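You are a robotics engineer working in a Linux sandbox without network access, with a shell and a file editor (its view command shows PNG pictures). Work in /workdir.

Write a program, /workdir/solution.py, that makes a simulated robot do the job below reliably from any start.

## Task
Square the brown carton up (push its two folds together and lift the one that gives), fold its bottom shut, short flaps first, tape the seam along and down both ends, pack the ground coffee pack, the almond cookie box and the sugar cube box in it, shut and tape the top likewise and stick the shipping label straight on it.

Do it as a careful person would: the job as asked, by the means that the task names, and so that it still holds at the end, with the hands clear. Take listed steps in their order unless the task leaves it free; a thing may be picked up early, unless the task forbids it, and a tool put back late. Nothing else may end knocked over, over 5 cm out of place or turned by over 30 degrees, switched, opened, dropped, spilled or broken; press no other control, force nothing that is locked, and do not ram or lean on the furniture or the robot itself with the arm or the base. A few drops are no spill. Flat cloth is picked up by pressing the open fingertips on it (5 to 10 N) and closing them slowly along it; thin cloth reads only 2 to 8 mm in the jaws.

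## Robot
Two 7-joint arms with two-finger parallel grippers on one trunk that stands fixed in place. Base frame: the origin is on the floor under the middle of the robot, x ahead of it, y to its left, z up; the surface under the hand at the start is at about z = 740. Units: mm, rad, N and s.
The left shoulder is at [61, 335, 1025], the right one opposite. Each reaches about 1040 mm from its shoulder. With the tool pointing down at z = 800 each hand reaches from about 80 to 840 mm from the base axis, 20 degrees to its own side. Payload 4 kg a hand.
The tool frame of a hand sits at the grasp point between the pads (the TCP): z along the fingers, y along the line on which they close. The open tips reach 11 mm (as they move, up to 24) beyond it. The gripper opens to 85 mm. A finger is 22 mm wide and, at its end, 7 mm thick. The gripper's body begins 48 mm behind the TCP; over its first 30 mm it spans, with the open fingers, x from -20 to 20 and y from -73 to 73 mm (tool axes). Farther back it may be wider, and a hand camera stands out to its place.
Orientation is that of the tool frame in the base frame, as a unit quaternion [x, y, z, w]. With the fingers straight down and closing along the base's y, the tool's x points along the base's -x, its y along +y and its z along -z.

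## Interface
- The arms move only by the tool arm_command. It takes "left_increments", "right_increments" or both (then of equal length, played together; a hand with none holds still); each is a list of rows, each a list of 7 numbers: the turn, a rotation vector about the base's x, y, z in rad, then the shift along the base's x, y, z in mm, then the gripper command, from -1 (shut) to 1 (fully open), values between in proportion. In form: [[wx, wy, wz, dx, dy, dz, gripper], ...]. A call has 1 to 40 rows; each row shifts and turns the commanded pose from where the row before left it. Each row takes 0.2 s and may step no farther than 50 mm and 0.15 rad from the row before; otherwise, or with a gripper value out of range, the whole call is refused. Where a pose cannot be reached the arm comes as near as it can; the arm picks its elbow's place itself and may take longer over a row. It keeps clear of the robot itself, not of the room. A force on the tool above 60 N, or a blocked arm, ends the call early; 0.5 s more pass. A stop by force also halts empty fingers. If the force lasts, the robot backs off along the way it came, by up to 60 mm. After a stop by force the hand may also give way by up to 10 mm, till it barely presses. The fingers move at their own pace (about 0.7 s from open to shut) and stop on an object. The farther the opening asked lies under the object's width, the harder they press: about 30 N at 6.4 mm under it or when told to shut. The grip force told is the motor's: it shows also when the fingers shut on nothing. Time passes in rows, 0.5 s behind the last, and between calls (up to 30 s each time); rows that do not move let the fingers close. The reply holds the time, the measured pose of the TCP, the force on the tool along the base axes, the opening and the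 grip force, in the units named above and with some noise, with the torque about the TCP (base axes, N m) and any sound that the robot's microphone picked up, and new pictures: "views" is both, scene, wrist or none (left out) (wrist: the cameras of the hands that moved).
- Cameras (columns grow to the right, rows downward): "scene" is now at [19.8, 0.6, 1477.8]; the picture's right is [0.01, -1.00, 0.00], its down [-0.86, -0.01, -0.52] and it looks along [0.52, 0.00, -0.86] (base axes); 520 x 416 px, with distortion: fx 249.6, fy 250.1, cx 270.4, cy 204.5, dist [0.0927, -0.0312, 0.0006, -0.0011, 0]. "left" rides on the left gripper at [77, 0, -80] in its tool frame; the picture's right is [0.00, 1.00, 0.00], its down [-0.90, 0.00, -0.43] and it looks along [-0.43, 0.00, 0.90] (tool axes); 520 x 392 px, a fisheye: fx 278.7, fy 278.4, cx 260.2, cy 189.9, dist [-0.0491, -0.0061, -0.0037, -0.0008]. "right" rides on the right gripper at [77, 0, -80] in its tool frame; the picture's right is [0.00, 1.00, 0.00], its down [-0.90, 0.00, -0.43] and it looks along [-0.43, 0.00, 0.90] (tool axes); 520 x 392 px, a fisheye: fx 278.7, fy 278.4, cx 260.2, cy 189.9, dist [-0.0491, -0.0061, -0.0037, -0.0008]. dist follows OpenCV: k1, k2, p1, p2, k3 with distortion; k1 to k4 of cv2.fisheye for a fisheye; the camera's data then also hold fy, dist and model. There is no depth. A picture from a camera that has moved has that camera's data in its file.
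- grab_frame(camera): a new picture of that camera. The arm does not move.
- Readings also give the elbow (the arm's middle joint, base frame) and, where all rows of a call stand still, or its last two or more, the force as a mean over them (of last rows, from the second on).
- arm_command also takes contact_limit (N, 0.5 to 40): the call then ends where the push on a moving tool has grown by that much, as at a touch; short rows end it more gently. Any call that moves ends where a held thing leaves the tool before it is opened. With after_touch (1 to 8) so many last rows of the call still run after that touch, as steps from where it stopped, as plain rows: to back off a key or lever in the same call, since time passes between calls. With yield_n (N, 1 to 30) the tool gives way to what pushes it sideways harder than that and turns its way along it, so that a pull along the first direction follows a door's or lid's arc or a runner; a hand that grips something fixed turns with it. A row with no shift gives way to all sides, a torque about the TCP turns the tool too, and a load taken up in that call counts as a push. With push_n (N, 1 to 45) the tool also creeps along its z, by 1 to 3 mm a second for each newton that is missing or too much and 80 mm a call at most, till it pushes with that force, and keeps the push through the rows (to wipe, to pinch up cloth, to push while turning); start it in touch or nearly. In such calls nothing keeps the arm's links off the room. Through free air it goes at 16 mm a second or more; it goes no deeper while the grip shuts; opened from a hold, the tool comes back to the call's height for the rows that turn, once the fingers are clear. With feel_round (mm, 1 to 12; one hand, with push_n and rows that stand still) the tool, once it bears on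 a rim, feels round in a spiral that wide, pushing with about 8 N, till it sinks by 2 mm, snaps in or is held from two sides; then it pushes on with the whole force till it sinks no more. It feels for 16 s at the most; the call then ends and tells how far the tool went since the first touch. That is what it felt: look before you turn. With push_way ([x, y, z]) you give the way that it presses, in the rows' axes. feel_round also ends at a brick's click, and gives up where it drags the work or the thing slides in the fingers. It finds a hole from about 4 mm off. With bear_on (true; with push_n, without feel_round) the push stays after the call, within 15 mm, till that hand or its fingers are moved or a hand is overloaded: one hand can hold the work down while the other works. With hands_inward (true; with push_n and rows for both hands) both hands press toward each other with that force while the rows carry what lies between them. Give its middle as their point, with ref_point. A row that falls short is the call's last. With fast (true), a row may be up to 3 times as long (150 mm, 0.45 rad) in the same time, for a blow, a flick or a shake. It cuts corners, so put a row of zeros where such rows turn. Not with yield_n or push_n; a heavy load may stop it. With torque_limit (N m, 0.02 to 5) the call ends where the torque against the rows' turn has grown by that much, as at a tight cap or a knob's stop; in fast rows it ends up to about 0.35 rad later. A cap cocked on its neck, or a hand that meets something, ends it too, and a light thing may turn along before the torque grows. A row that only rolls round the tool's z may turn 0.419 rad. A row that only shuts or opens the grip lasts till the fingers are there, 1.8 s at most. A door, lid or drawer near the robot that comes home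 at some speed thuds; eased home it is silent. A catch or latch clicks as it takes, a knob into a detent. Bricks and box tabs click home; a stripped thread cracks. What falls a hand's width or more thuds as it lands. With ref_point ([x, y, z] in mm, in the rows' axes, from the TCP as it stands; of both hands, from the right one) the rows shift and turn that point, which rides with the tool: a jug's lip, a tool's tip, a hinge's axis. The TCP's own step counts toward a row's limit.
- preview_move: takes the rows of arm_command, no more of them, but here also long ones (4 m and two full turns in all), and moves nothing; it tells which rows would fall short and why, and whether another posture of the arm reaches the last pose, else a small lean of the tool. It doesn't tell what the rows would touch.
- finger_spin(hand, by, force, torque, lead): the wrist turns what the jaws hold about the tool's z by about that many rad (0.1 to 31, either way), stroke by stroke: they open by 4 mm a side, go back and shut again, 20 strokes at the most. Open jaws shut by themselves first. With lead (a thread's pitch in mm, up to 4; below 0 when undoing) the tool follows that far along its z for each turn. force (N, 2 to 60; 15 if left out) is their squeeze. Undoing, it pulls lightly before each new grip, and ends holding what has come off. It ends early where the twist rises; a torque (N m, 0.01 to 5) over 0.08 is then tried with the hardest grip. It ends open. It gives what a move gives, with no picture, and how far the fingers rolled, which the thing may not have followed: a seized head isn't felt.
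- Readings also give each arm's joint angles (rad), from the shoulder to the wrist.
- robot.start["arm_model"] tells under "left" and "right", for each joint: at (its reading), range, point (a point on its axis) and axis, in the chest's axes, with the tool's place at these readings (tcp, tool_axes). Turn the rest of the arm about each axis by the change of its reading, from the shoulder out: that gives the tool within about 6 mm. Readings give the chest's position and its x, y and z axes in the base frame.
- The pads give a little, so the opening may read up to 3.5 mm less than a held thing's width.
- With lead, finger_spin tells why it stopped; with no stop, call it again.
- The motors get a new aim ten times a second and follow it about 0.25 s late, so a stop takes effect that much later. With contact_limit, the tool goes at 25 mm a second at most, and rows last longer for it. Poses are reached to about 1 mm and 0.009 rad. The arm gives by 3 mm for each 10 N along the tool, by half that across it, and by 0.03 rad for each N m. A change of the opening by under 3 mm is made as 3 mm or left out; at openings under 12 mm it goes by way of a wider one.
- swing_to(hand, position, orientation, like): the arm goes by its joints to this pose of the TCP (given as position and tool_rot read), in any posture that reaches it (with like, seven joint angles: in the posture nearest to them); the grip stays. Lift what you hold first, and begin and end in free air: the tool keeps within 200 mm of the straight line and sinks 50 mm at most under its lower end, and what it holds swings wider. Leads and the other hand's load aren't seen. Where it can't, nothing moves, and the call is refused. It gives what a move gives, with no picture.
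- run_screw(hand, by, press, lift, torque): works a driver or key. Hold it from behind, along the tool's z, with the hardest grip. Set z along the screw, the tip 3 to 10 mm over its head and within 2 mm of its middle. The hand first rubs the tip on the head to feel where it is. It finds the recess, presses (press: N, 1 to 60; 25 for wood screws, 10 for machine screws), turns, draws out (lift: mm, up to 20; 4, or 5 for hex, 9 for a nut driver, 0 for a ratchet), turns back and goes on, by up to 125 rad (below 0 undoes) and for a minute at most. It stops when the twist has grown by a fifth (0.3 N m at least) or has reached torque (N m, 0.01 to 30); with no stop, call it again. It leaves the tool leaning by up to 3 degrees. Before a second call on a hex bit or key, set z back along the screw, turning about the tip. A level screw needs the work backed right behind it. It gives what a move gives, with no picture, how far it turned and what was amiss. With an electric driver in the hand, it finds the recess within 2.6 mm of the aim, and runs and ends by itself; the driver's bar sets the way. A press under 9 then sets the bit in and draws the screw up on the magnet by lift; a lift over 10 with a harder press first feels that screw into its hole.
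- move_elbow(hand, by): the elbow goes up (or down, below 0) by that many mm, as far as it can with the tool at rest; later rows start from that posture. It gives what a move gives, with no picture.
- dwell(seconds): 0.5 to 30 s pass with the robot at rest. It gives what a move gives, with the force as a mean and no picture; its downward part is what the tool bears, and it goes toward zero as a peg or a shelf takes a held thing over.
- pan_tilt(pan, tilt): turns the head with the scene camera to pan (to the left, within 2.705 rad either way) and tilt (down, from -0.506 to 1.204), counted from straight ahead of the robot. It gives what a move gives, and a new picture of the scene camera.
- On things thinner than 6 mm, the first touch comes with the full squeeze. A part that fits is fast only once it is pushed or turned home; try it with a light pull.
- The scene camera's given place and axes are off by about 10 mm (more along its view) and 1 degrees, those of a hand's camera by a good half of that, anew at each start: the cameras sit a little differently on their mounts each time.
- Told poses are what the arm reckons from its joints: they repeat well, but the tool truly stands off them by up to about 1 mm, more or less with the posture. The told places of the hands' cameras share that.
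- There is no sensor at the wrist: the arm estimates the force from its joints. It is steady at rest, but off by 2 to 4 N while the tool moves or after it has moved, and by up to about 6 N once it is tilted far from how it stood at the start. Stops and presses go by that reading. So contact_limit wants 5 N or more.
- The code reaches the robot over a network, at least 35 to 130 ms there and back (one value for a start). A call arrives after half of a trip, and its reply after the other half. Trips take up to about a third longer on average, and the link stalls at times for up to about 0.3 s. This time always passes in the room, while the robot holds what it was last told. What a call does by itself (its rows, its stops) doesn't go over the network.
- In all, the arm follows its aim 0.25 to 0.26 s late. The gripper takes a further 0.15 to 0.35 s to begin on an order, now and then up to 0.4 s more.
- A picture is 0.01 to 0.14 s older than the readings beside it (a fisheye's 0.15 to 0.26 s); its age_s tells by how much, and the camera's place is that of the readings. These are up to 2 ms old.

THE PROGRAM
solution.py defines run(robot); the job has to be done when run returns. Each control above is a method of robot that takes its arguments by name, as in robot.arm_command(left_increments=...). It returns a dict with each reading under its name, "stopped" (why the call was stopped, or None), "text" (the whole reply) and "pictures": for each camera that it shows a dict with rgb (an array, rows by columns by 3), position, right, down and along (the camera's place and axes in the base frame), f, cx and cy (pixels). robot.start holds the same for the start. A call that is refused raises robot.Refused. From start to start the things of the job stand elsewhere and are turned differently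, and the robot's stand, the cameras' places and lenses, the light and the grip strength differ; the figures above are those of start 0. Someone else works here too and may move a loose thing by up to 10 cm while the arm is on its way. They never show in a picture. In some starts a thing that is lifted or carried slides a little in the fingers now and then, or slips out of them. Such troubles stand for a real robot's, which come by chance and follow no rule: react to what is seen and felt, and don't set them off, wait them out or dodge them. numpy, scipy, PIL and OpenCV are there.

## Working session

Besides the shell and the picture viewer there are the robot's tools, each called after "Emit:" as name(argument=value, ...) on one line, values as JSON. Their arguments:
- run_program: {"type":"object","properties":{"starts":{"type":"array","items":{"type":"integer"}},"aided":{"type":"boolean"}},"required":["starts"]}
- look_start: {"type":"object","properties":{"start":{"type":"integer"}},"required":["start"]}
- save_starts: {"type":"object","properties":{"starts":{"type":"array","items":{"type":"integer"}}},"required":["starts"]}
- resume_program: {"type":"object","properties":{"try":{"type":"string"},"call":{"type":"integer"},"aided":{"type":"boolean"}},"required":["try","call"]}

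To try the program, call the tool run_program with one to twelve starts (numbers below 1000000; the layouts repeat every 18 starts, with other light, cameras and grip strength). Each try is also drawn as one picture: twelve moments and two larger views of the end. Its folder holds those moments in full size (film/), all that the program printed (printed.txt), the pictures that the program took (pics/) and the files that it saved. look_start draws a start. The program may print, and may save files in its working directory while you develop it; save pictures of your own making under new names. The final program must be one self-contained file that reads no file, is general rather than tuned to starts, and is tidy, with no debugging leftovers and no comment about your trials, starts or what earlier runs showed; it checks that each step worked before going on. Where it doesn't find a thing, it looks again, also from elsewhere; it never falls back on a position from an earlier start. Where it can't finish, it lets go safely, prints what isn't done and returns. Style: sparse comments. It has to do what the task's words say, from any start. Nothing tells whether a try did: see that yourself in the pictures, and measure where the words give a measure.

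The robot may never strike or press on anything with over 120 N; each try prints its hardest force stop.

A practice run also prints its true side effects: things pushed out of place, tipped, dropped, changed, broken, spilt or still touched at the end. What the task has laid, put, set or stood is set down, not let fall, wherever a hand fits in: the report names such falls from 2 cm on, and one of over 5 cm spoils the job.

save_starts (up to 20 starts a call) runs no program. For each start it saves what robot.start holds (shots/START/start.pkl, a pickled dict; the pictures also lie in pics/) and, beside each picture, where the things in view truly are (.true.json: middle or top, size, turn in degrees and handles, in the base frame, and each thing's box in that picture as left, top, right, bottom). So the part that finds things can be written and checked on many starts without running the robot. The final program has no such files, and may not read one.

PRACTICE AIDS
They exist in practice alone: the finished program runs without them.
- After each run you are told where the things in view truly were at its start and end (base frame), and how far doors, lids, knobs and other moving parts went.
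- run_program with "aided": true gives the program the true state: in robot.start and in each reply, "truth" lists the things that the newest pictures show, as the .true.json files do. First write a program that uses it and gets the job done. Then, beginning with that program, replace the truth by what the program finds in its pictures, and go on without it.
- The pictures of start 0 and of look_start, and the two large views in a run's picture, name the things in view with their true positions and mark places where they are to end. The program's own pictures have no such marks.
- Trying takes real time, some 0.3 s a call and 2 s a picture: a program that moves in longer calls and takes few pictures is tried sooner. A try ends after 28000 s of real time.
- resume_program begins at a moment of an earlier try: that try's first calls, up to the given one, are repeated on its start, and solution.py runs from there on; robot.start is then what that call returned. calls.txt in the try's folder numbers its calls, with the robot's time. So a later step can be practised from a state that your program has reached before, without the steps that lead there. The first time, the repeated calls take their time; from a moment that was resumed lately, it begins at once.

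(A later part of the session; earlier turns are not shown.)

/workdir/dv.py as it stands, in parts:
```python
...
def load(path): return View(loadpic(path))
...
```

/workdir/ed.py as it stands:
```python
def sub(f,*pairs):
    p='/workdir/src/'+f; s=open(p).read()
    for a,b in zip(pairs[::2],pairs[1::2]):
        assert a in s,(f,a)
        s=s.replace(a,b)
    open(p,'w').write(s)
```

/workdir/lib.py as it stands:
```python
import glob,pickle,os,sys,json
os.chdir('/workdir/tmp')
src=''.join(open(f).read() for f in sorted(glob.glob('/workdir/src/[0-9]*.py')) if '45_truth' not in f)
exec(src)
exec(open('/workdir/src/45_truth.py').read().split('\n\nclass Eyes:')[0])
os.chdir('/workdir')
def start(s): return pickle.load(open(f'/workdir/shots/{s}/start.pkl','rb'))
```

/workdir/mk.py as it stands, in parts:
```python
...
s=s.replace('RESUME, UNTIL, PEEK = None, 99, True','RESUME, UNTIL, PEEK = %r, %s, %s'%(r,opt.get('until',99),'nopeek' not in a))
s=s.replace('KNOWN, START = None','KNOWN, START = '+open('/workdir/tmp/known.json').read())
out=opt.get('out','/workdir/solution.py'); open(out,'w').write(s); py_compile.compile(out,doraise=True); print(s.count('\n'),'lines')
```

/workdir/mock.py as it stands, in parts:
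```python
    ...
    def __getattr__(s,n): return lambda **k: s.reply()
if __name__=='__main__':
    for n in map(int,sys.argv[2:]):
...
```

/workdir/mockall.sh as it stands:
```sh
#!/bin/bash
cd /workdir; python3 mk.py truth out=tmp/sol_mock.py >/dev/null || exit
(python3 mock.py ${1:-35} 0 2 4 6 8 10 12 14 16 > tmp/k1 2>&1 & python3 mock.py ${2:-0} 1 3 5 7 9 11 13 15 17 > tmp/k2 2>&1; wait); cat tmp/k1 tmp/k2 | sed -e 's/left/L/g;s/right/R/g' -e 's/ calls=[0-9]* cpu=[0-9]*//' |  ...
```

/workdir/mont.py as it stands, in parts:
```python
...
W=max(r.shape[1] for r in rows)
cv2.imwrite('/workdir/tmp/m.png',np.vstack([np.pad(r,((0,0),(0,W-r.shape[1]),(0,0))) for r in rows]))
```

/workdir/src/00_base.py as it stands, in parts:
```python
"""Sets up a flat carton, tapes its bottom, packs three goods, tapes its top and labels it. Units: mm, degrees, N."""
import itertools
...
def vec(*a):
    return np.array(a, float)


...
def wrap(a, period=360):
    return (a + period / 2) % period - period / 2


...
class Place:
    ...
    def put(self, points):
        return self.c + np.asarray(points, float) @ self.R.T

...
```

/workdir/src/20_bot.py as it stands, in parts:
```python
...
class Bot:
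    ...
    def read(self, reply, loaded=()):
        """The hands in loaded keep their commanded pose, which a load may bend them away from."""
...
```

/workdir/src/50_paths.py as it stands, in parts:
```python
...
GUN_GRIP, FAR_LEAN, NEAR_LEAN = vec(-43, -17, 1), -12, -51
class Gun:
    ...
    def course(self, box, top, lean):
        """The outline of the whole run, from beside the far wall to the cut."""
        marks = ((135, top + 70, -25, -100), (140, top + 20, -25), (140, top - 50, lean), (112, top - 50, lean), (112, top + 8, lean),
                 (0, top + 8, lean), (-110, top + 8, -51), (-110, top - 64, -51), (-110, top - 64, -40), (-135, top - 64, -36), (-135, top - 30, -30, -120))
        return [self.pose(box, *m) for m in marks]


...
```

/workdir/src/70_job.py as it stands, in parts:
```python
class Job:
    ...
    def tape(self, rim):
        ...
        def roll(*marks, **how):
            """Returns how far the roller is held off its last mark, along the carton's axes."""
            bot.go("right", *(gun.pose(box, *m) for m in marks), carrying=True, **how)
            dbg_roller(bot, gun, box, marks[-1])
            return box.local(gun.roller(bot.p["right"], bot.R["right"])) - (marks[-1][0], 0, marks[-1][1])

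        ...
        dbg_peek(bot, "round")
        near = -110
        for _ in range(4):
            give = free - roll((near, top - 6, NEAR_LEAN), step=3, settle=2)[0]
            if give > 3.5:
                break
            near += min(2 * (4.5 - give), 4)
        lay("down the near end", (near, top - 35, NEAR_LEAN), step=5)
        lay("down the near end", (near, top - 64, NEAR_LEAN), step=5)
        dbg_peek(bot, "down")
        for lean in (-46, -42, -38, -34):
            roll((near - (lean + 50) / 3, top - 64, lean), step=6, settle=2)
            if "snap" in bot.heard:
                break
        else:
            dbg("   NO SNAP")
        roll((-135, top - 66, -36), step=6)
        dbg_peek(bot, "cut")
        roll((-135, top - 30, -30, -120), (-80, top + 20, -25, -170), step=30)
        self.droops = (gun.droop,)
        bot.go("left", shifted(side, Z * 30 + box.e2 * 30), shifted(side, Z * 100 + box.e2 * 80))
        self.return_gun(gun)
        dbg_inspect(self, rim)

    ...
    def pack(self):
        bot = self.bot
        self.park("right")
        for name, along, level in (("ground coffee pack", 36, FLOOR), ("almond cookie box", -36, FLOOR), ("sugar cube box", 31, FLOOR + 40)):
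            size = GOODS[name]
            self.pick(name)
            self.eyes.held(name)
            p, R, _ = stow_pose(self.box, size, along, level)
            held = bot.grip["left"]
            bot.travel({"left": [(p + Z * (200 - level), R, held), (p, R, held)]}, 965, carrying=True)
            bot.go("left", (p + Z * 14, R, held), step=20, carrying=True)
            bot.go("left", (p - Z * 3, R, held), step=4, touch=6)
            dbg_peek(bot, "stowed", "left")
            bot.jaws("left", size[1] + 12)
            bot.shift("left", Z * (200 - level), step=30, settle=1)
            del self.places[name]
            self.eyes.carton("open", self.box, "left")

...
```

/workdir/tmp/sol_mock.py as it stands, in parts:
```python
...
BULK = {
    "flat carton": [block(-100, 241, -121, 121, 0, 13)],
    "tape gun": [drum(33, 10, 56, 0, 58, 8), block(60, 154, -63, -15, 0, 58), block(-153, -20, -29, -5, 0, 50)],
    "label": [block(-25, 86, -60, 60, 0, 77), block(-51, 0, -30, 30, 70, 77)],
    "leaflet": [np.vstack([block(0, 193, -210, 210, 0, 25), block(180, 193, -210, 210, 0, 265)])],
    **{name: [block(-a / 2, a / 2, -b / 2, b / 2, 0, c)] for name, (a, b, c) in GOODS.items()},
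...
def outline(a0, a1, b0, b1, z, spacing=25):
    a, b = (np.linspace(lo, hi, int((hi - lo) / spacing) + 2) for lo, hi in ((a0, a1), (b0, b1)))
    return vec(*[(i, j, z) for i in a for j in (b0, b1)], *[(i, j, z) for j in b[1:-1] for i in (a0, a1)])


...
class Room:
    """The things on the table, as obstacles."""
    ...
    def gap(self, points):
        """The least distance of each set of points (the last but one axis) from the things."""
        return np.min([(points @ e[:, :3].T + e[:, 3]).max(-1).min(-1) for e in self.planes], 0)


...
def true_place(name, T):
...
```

```bash
cd /workdir; ./tl 031_start9 4 | grep -v "^t=.*w2[0-9] heard=rip$" | sed -e 's/   roller//' -e 's/  */ /g' -e 's/^t=[0-9]* [-0-9,]* F[-0-9,]*//' | cut -c1-70
```

```text
 gun droop 36.0 grip [-55. -17.2 -5.7]
 130.0 -0.6 126.7 lean -12.0 aim 130.0 126.0 F [ 0.6 -0.1 -3.8]
 gun droop 36.4 grip [-55. -17.3 -4.9]
 113.1 -1.4 127.4 lean -12.9 aim 108.0 126.0 F [ 3.4 0.6 -3.2]
 110.9 -1.1 127.4 lean -13.3 aim 104.6 126.0 F [ 3.5 0.6 -3.4]
 110.9 -0.9 127.5 lean -13.6 aim 102.4 126.0 F [ 4. 0.5 -4. ]
 107.5 -1.2 175.4 lean -13.0 aim 102.4 173.0 F [ 3.7 0.8 -2.4]
 80.9 -0.8 185.6 lean -12.2 aim 80.0 182.0 F [1.1 1.6 2.3]
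 80.3 -0.5 185.6 lean -12.4 aim 78.0 181.6 F [1.3 1.3 3.2]
 gun droop 36.1 grip [-54.6 -18.4 -5.5]
 w22 heard=rip, rip
 0.9 -1.7 186.0 lean -12.4 aim 0.0 181.6 F [1.9 1.7 6.9]
 w22 heard=rip, rip, rip
 -95.1 -0.8 183.3 lean -51.1 aim -96.0 181.6 F [ 0.4 0.5 -0.4]
 -118.5 -1.8 168.6 lean -50.2 aim -117.0 170.0 F [ 0.3 0. -4.1]
 -114.8 -0.8 167.6 lean -49.5 aim -110.0 170.0 F [-2.7 0.4 -4.8]
 -113.9 -0.3 165.7 lean -49.1 aim -107.6 170.0 F [-4. 1.6 -3.9]
 -112.8 -0.4 138.3 lean -49.3 aim -107.6 141.0 F [-3.5 1.2 -2.3]
 -112.6 -1.1 109.0 lean -49.3 aim -107.6 112.0 F [-2.6 2. -2.6]
 w23 heard=snap
 -112.3 -1.1 111.1 lean -43.8 aim -108.6 112.0 F [-4. 0.4 -4.6]
 -140.1 -2.2 127.5 lean -44.8 aim -140.0 126.0 F [ 0.5 1.6 -3.2]
 -135.3 37.9 168.7 lean -50.9 aim -135.0 168.0 F [ 0.6 -0.7 -4.7]
 -111.2 39.5 166.1 lean -49.9 aim -107.6 168.0 F [-2.8 0. -5.1]
 -110.8 39.5 127.0 lean -50.1 aim -107.6 128.0 F [-1.7 0.4 -3.6]
 NO RIP strip
 -120.2 38.0 127.7 lean -50.1 aim -121.0 126.0 F [ 0.7 0.7 -4.7]
 -120.4 38.6 108.0 lean -48.2 aim -121.0 106.0 F [-0.6 1.3 -3.6]
 -117.2 38.0 107.1 lean -43.8 aim -117.0 106.0 F [ 1.1 0.6 -2.9]
 -115.5 38.7 107.2 lean -40.7 aim -114.0 106.0 F [-2.4 1.4 -2.3]
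 -120.9 40.2 107.2 lean -36.0 aim -114.0 106.0 F [-8.5 -0. 2.4]
 -121.0 41.4 102.7 lean -36.1 aim -114.0 101.0 F [-8.1 0.5 2.3]
 NO SNAP
 -151.1 37.7 127.1 lean -39.7 aim -150.0 126.0 F [-0.6 0.9 -3.7]
 -150.4 -82.4 147.7 lean -34.8 aim -150.0 146.0 F [ 1.4 1.2 -3.7]
 -140.7 37.5 127.4 lean -44.8 aim -140.0 126.0 F [ 1.4 0.3 -4.8]
 -135.8 -2.6 169.5 lean -50.9 aim -135.0 168.0 F [ 1.9 1.5 -2.5]
 -111.9 -1.5 166.6 lean -49.8 aim -107.6 168.0 F [-2.3 0.6 -5. ]
 w22 heard=rip, rip
 -111.1 -1.5 127.3 lean -49.9 aim -107.6 128.0 F [-3.6 0.8 -3.8]
 -126.9 -1.9 124.9 lean -45.8 aim -126.0 124.0 F [ 0.4 1.1 -5. ]
 -128.4 -1.7 118.0 lean -35.0 aim -128.0 116.0 F [ 0.5 0.8 -5.3]
 -133.3 -1.5 108.4 lean -31.3 aim -128.0 106.0 F [-7.2 1. 1.3]
 -135.7 0.5 99.7 lean -31.2 aim -128.0 96.0 F [-13.2 2.2 5.3]
 -141.6 0.5 96.6 lean -27.6 aim -135.0 92.0 F [-14.6 1.3 10. ]
 NO SNAP
 -150.8 -2.1 126.9 lean -39.7 aim -150.0 126.0 F [ 2.1 0.8 -2.7]
 w22 heard=snap
 -150.9 -122.6 146.6 lean -34.8 aim -150.0 146.0 F [ 0.2 1.5 -3.9]
 -141.9 -4.2 126.1 lean -44.4 aim -140.0 126.0 F [-0.1 -0.2 -2.6]
 -136.0 -43.0 167.7 lean -50.5 aim -135.0 168.0 F [-0.2 0.8 -4.4]
 -112.3 -42.1 165.7 lean -49.8 aim -107.6 168.0 F [-4.4 3. -4.2]
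 -111.8 -42.3 125.9 lean -49.8 aim -107.6 128.0 F [-4.1 0.4 -4.2]
 NO RIP strip
 -124.9 -42.5 128.8 lean -51.1 aim -125.0 128.0 F [ 0. 0.1 -3.6]
 -140.0 -43.4 128.8 lean -51.0 aim -140.0 128.0 F [ 0.2 0.4 -3.3]
 -159.9 -43.4 129.4 lean -51.0 aim -160.0 128.0 F [ 1.2 0.7 -4.9]
 -180.6 -43.6 129.0 lean -51.0 aim -180.0 128.0 F [ 1.6 1.2 -3.1]
 -205.3 -43.9 129.5 lean -51.0 aim -205.0 128.0 F [ 2.2 1. -4.7]
 NO SNAP
 -151.1 -43.3 126.7 lean -39.9 aim -150.0 126.0 F [-0.7 0.8 -4.3]
 -150.7 -163.4 147.7 lean -34.9 aim -150.0 146.0 F [ 0.8 0.7 -5.2]
 -141.9 -44.0 125.7 lean -44.6 aim -140.0 126.0 F [ 0.1 -0.1 -4.2]
 -136.7 36.0 167.1 lean -50.5 aim -135.0 168.0 F [ 0.9 0.3 -4.1]
 -110.7 36.6 167.2 lean -50.3 aim -107.6 168.0 F [-2.5 -1. -5.3]
 -110.5 36.1 127.2 lean -50.4 aim -107.6 128.0 F [-1.9 0.2 -5. ]
 NO RIP strip
 -110.1 36.4 128.1 lean -45.7 aim -108.9 128.0 F [-1.8 0.3 -4.3]
 -110.3 35.7 128.9 lean -42.0 aim -110.2 128.0 F [-0.8 0.7 -3. ]
 -111.9 35.3 128.6 lean -38.1 aim -111.6 128.0 F [-0.9 1.1 -2.8]
 -113.3 35.7 129.2 lean -34.1 aim -112.9 128.0 F [ 1.1 -0.3 -4.7]
 -115.0 36.2 123.8 lean -33.9 aim -113.6 123.0 F [-0.7 0.1 -2.1]
 -119.2 38.4 116.9 lean -33.3 aim -113.6 116.0 F [-5.7 0.6 2.2]
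 NO SNAP
 -150.8 34.3 126.9 lean -39.7 aim -150.0 126.0 F [ 0.5 1.1 -4. ]
 -151.5 -84.9 146.4 lean -34.6 aim -150.0 146.0 F [ 0.9 1.2 -3.9]
 -140.7 34.2 125.6 lean -44.6 aim -140.0 126.0 F [ 0.2 0.8 -3.5]
 -136.6 -4.0 167.6 lean -50.7 aim -135.0 168.0 F [ 1. -0.3 -4.4]
 -112.2 -4.3 165.2 lean -49.6 aim -107.6 168.0 F [-4.3 -0. -4.4]
 -111.8 -5.2 125.4 lean -49.9 aim -107.6 128.0 F [-2.2 1.1 -3.7]
 -111.4 -4.8 125.2 lean -46.0 aim -110.6 125.0 F [-1.3 2.2 -3.7]
 -113.5 -4.9 122.9 lean -42.0 aim -113.6 122.0 F [ 0.2 1.7 -4. ]
 -114.4 -5.4 119.8 lean -38.1 aim -114.6 119.0 F [-0.3 0.9 -3. ]
 -121.5 -3.0 116.1 lean -33.0 aim -115.6 116.0 F [-6.6 -0.7 0.9]
 NO SNAP
 -151.6 -5.5 126.1 lean -39.5 aim -150.0 126.0 F [ 0.8 -0.2 -3.6]
 w22 heard=snap
 -150.7 -125.5 146.0 lean -34.9 aim -150.0 146.0 F [-0. 0.3 -4.5]
 -141.1 -5.9 126.3 lean -44.8 aim -140.0 126.0 F [ 0.8 0.9 -4.8]
 -136.1 -46.7 167.5 lean -50.7 aim -135.0 168.0 F [ 1.5 1. -4.7]
 -113.5 -45.5 163.9 lean -49.3 aim -107.6 168.0 F [-5.7 2.5 -3.8]
 -112.4 -45.5 124.7 lean -49.5 aim -107.6 128.0 F [-1.8 0.6 -2.8]
 NO RIP strip
 -135.9 -46.3 127.8 lean -44.8 aim -135.0 128.0 F [ 0.4 -0.7 -4.6]
 -139.8 -45.4 127.9 lean -29.9 aim -140.0 128.0 F [ 0.8 0.7 -4.8]
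 -150.1 -46.1 137.8 lean -15.0 aim -150.0 138.0 F [ 0.6 1.6 -3.8]
 -159.7 -45.8 148.1 lean 0.0 aim -160.0 148.0 F [-0.6 0.7 -3.7]
 NO SNAP
 -151.4 -46.8 125.8 lean -39.6 aim -150.0 126.0 F [-0.5 1.5 -4.4]
 -149.8 -167.5 145.5 lean -35.0 aim -150.0 146.0 F [ 0.7 0.9 -3.6]
 -140.2 -47.2 125.2 lean -44.9 aim -140.0 126.0 F [ 1.3 1.1 -3.7]
 -135.8 32.2 167.2 lean -50.6 aim -135.0 168.0 F [-0.2 1.3 -3.7]
 -112.4 33.6 164.2 lean -49.7 aim -107.6 168.0 F [-4.1 1.7 -3.2]
 -111.5 33.1 124.8 lean -49.7 aim -107.6 128.0 F [-4.1 1.5 -3.2]
 NO RIP strip
 -110.7 33.7 126.0 lean -44.3 aim -108.6 128.0 F [-2.6 1.7 -4.8]
 -111.4 32.3 125.1 lean -40.6 aim -110.6 126.0 F [-1.9 1.1 -4.3]
 -112.7 34.2 119.5 lean -39.6 aim -110.6 120.0 F [-4.2 0. -0.1]
 -115.2 35.3 113.8 lean -39.4 aim -110.6 114.0 F [-7.2 0.6 1.8]
 -118.3 37.6 106.7 lean -39.1 aim -110.6 106.0 F [-13.1 0.1 5.2]
 -119.8 39.3 101.5 lean -35.3 aim -111.6 100.0 F [-17.4 0.7 6.7]
 NO SNAP
 -149.4 31.9 125.4 lean -40.2 aim -150.0 126.0 F [ 1.2 1.1 -3.5]
 -150.0 -88.5 145.1 lean -34.9 aim -150.0 146.0 F [ 1.3 1.9 -2.9]
 -140.6 30.8 123.8 lean -44.7 aim -140.0 126.0 F [ 0.8 0.7 -3.5]
 -136.4 -8.4 166.2 lean -50.7 aim -135.0 168.0 F [-0. 1.4 -4.7]
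 -108.0 -9.0 166.4 lean -50.8 aim -107.6 168.0 F [ 1.2 -0.6 -4.8]
 -108.2 -9.2 126.8 lean -50.8 aim -107.6 128.0 F [-0.5 0.8 -3.7]
 NO RIP strip
 -125.5 -8.8 123.2 lean -46.0 aim -126.0 124.0 F [ 0.2 0.8 -4.2]
 -126.9 -8.2 115.4 lean -35.1 aim -128.0 116.0 F [ 0.4 0.7 -3.5]
 -127.8 -8.2 104.6 lean -31.9 aim -128.0 106.0 F [ 0.1 0.5 -5.1]
 -131.8 -6.0 96.0 lean -31.6 aim -128.0 96.0 F [-5.3 1.3 1.9]
 -140.9 -5.5 92.9 lean -27.5 aim -135.0 92.0 F [-9.7 1. 6.1]
 NO SNAP
 -150.9 -9.0 124.3 lean -39.6 aim -150.0 126.0 F [-1.1 -0.5 -4.9]
 -150.4 -129.3 144.3 lean -34.7 aim -150.0 146.0 F [ 1.3 0.8 -4.8]
 -141.0 -9.4 124.0 lean -44.7 aim -140.0 126.0 F [-0. 0.9 -5.1]
 -134.0 -9.2 108.8 lean -36.1 aim -135.0 110.0 F [-0.6 1.1 -3.1]
 -78.3 -179.1 194.0 lean -25.2 aim -80.0 196.0 F [ 1.2 0.9 -5. ]
```

```bash
cd /workdir; python3 - <<'E'
from ed import sub
sub('70_job.py','''        for lean in (-46, -42, -38, -34):
            roll((near - (lean + 50) / 3, top - 64, lean), step=6, settle=2)
''','''        for push, depth, lean in ((0, 61, -46), (0, 56, -42), (0, 52, -38), (2, 49, -35), (4, 46, -32)):
            roll((near + push, top - depth, lean), step=6, settle=2)
''','roll((-135, top - 66, -36), step=6)','roll((-135, top - 55, -38), step=8)','(near, top - 64, NEAR_LEAN), step=5)','(near, top - 62, NEAR_LEAN), step=5)')
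sub('50_paths.py','(-110, top - 64, -51), (-110, top - 64, -40), (-135, top - 64, -36)','(-110, top - 64, -51), (-110, top - 52, -38), (-135, top - 55, -38)')
E
./mockall.sh | grep -B1 "^  " | cut -c1-170; sed -n 1,60p maps.py | grep -n "def \|argv"
```

```text
start 0 t=525 stanR2 carrL!2 stanR1 shutL!3 retuR0 spreL!3 labeL!2 
     stand:1020 hands 18; carry:1016 R limit [6] 0; stand:1024 R UNR [6] -7
start 2 t=534 survL3 slidL1 flipL!2 carrR2 carrL1 spreL!2 pickL1 shutL1 
     carry:1016 L limit [4] 0; pick:1192 L label -2; label:1225 L limit [2] 0; label:1232 L limit [2] 0; label:1233 L limit [2] 0
start 4 t=513 carrL1 shutL!3 spreL!3 pickL1 
     label:1238 L UNR [4] -35; label:1238 L UNR [4 5] -9; label:1238 L UNR [5] -71; label:1238 L UNR [5 7] -85; label:1241 L UNR [5 7] -47
start 6 t=519 survR3 spreL!3 spreL1 pickL1 packL2 labeL!3 
     pick:1188 L UNR [4 6] -499; pick:1188 L leaflet -57; pick:1191 L UNR [4 6] -471; pick:1191 L leaflet -69; pick:1192 L UNR [4 6] -510
start 8 t=523 carrL1 stanR2 shutR2 spreL!3 labeL!3 
     slide:944 L almond cookie box -5; slide:945 L almond cookie box 2; carry:1000 R UNR [1 6] -183; carry:1001 R UNR [1 6] -169; carry:1004 R UNR [1 6] -148
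start 10 t=516 spreL!3 spreL1 pickL1 shutL0 labeL!3 
     spread:1035 L limit [6] 0
--
start 14 t=519 carrL0 stanR2 shutL!3 spreL!3 shutL0 labeL!3 
     carry:1000 R UNR [1 6] -114; carry:1001 R UNR [1 6] -106; carry:1004 R UNR [1 6] -86; carry:1011 R UNR [1 6] -76; carry:1011 R limit [6] 0
--
start 5 t=509 spreL!3 tapeR1 carrR1 spreL2 pickL1 labeL2 
     pick:1191 L label -2; pick:1192 L label -9
--
start 9 t=487 tapeR1 carrR1 carrL1 spreL1 
     pick:1192 L label 1
--
start 13 t=486 tapeR2 carrR1 spreL!2 shutL0 
     label:1232 L UNR [6] -25; label:1233 L limit [6] 0
start 15 t=507 carrL1 tapeR1 carrR1 carrL0 spreL!2 packL1 labeL!2 
     square:967 R tape gun 4; square:974 R tape gun 4; pick:1188 L UNR [4] -122; pick:1188 L UNR [4 6] -319; pick:1188 L leaflet -35
3:def layout(s):
13:def rect(c,yaw,a0,a1,b0,b1):
15:def draw(s,sc=0.27):
```

```bash
cd /workdir; cat > maps2.py <<'E'
exec(open('/workdir/lib.py').read())
K=json.load(open('tmp/known.json'))['K']
def places(s):
    T=K[str(s%18)]; return {n:p for n in BULK if (p:=true_place(n,T))}
COL={"flat carton":(90,130,170),"tape gun":(60,60,220),"label":(40,40,40),"leaflet":(200,200,200),"ground coffee pack":(0,0,200),"almond cookie box":(0,200,230),"sugar cube box":(200,100,0)}
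def draw(s,sc=0.22):
    im=np.full((int(800*sc),int(1150*sc),3),255,np.uint8)
    px=lambda P:np.int32(np.column_stack([(500-P[:,1])*sc,(1050-P[:,0])*sc]))
    for n,p in places(s).items():
        for part in BULK[n]: cv2.polylines(im,[cv2.convexHull(px(p.put(part)))],True,COL[n],1,cv2.LINE_AA)
    for r in (700,850): cv2.circle(im,tuple(int(v) for v in px(vec([61,335,0]))[0]),int(r*sc),(220,255,220),1)
    cv2.putText(im,str(s),(4,16),0,0.55,(0,0,0),1); cv2.rectangle(im,(0,0),(im.shape[1]-1,im.shape[0]-1),(0,0,0)); return im
if __name__=='__main__':
    ims=[draw(s) for s in range(18)]; ims+=[ims[0]*0+255]*2
    cv2.imwrite('tmp/m.png',np.vstack([np.hstack(ims[i:i+5]) for i in range(0,20,5)]))
    for s in range(18):
        P=places(s); print(s,' '.join('%s %d,%d,%d'%(n.split()[-2 if ' ' in n else 0][:4],*P[n].c[:2],wrap(P[n].yaw)) for n in ('label','sugar cube box','leaflet') if n in P), 'gap %.0f'%Room({'label':P['label']}).gap(P['sugar cube box'].put(outline(-42,42,-27,27,72))))
E
python3 maps2.py
```

```text
Traceback (most recent call last):
  File "/workdir/maps2.py", line 17, in <module>
    P=places(s); print(s,' '.join('%s %d,%d,%d'%(n.split()[-2 if ' ' in n else 0][:4],*P[n].c[:2],wrap(P[n].yaw)) for n in ('label','sugar cube box','leaflet') if n in P), 'gap %.0f'%Room({'label':P['label']}).gap(P['sugar cube box'].put(outline(-42,42,-27,27,72))))
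                                                                                                                                                                                                                      ~^^^^^^^^^^^^^^^^^^
KeyError: 'sugar cube box'
```

View /workdir/tmp/m.png

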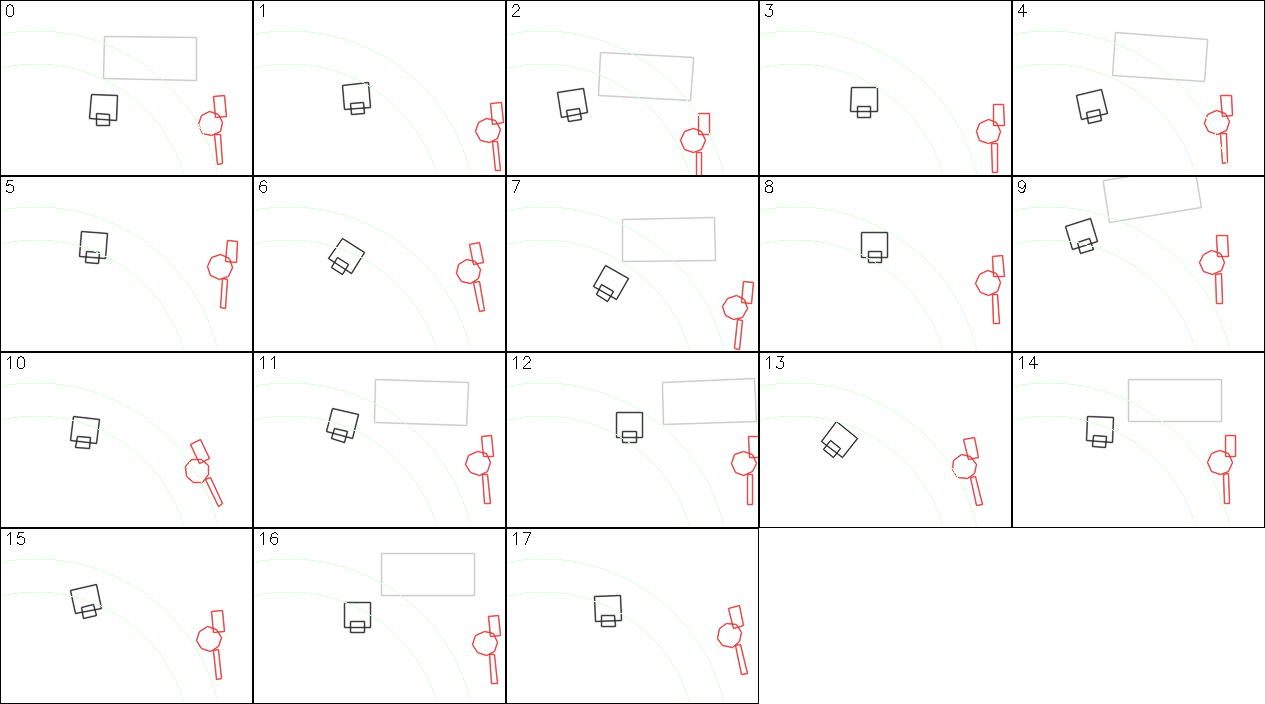

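```bash
cd /workdir; sed -n 1,12p maps.py; sed -i 's/    T=K\[str(s%18)\]; return/    import maps; T={**K[str(s%18)],**maps.layout(s)}; return/' maps2.py; python3 maps2.py
```

```text
from dv import *
import re
def layout(s):
    T=things(s)
    for k in range(1,12):
        if os.path.exists(f'/workdir/shots/{s+18*k}'):
            for n,t in things(s+18*k).items(): T.setdefault(n,t)
    if 'brown carton' not in T:
        t=T.get('brown carton inside')
        if t:
            hh=np.cross(Z,rot(Z,t['yaw'])[:,0]); T['brown carton']=dict(centre=list(vec(*t.get('centre',t.get('top')))+hh*44.5),yaw=t['yaw'])
    return T
0 labe 531,30,-3 cube 463,172,114 leaf 689,-181,-1 gap 39
1 labe 582,26,5 cube 431,22,-124 gap 52
2 labe 552,194,9 cube 431,173,-70 leaf 606,-130,-3 gap 37
3 labe 567,22,-1 cube 475,-22,176 gap -2
4 labe 545,132,12 cube 446,121,-172 leaf 694,-165,-4 gap 4
5 labe 706,77,-4 cube 614,103,-106 gap 12
6 labe 662,91,-33 cube 775,-126,72 gap 90
7 labe 540,38,-30 cube 397,121,80 leaf 664,-240,1 gap 75
8 labe 706,-26,0 cube 568,13,-75 gap 50
9 labe 757,175,18 cube 645,192,104 leaf 873,-152,9 gap 23
10 labe 664,119,-7 cube 504,125,-86 gap 74
11 labe 697,100,-14 cube 579,28,-16 leaf 724,-261,-2 gap 29
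12 labe 688,-61,0 cube 578,-66,-154 leaf 728,-427,2 gap 9
13 labe 628,152,-38 cube 352,195,153 gap 147
14 labe 668,101,-3 cube 512,117,173 leaf 732,-241,0 gap 62
15 labe 697,102,13 cube 725,-33,-152 gap 41
16 labe 625,25,0 cube 519,96,44 leaf 743,-295,0 gap 32
17 labe 653,36,2 cube 514,24,-113 gap 46
```

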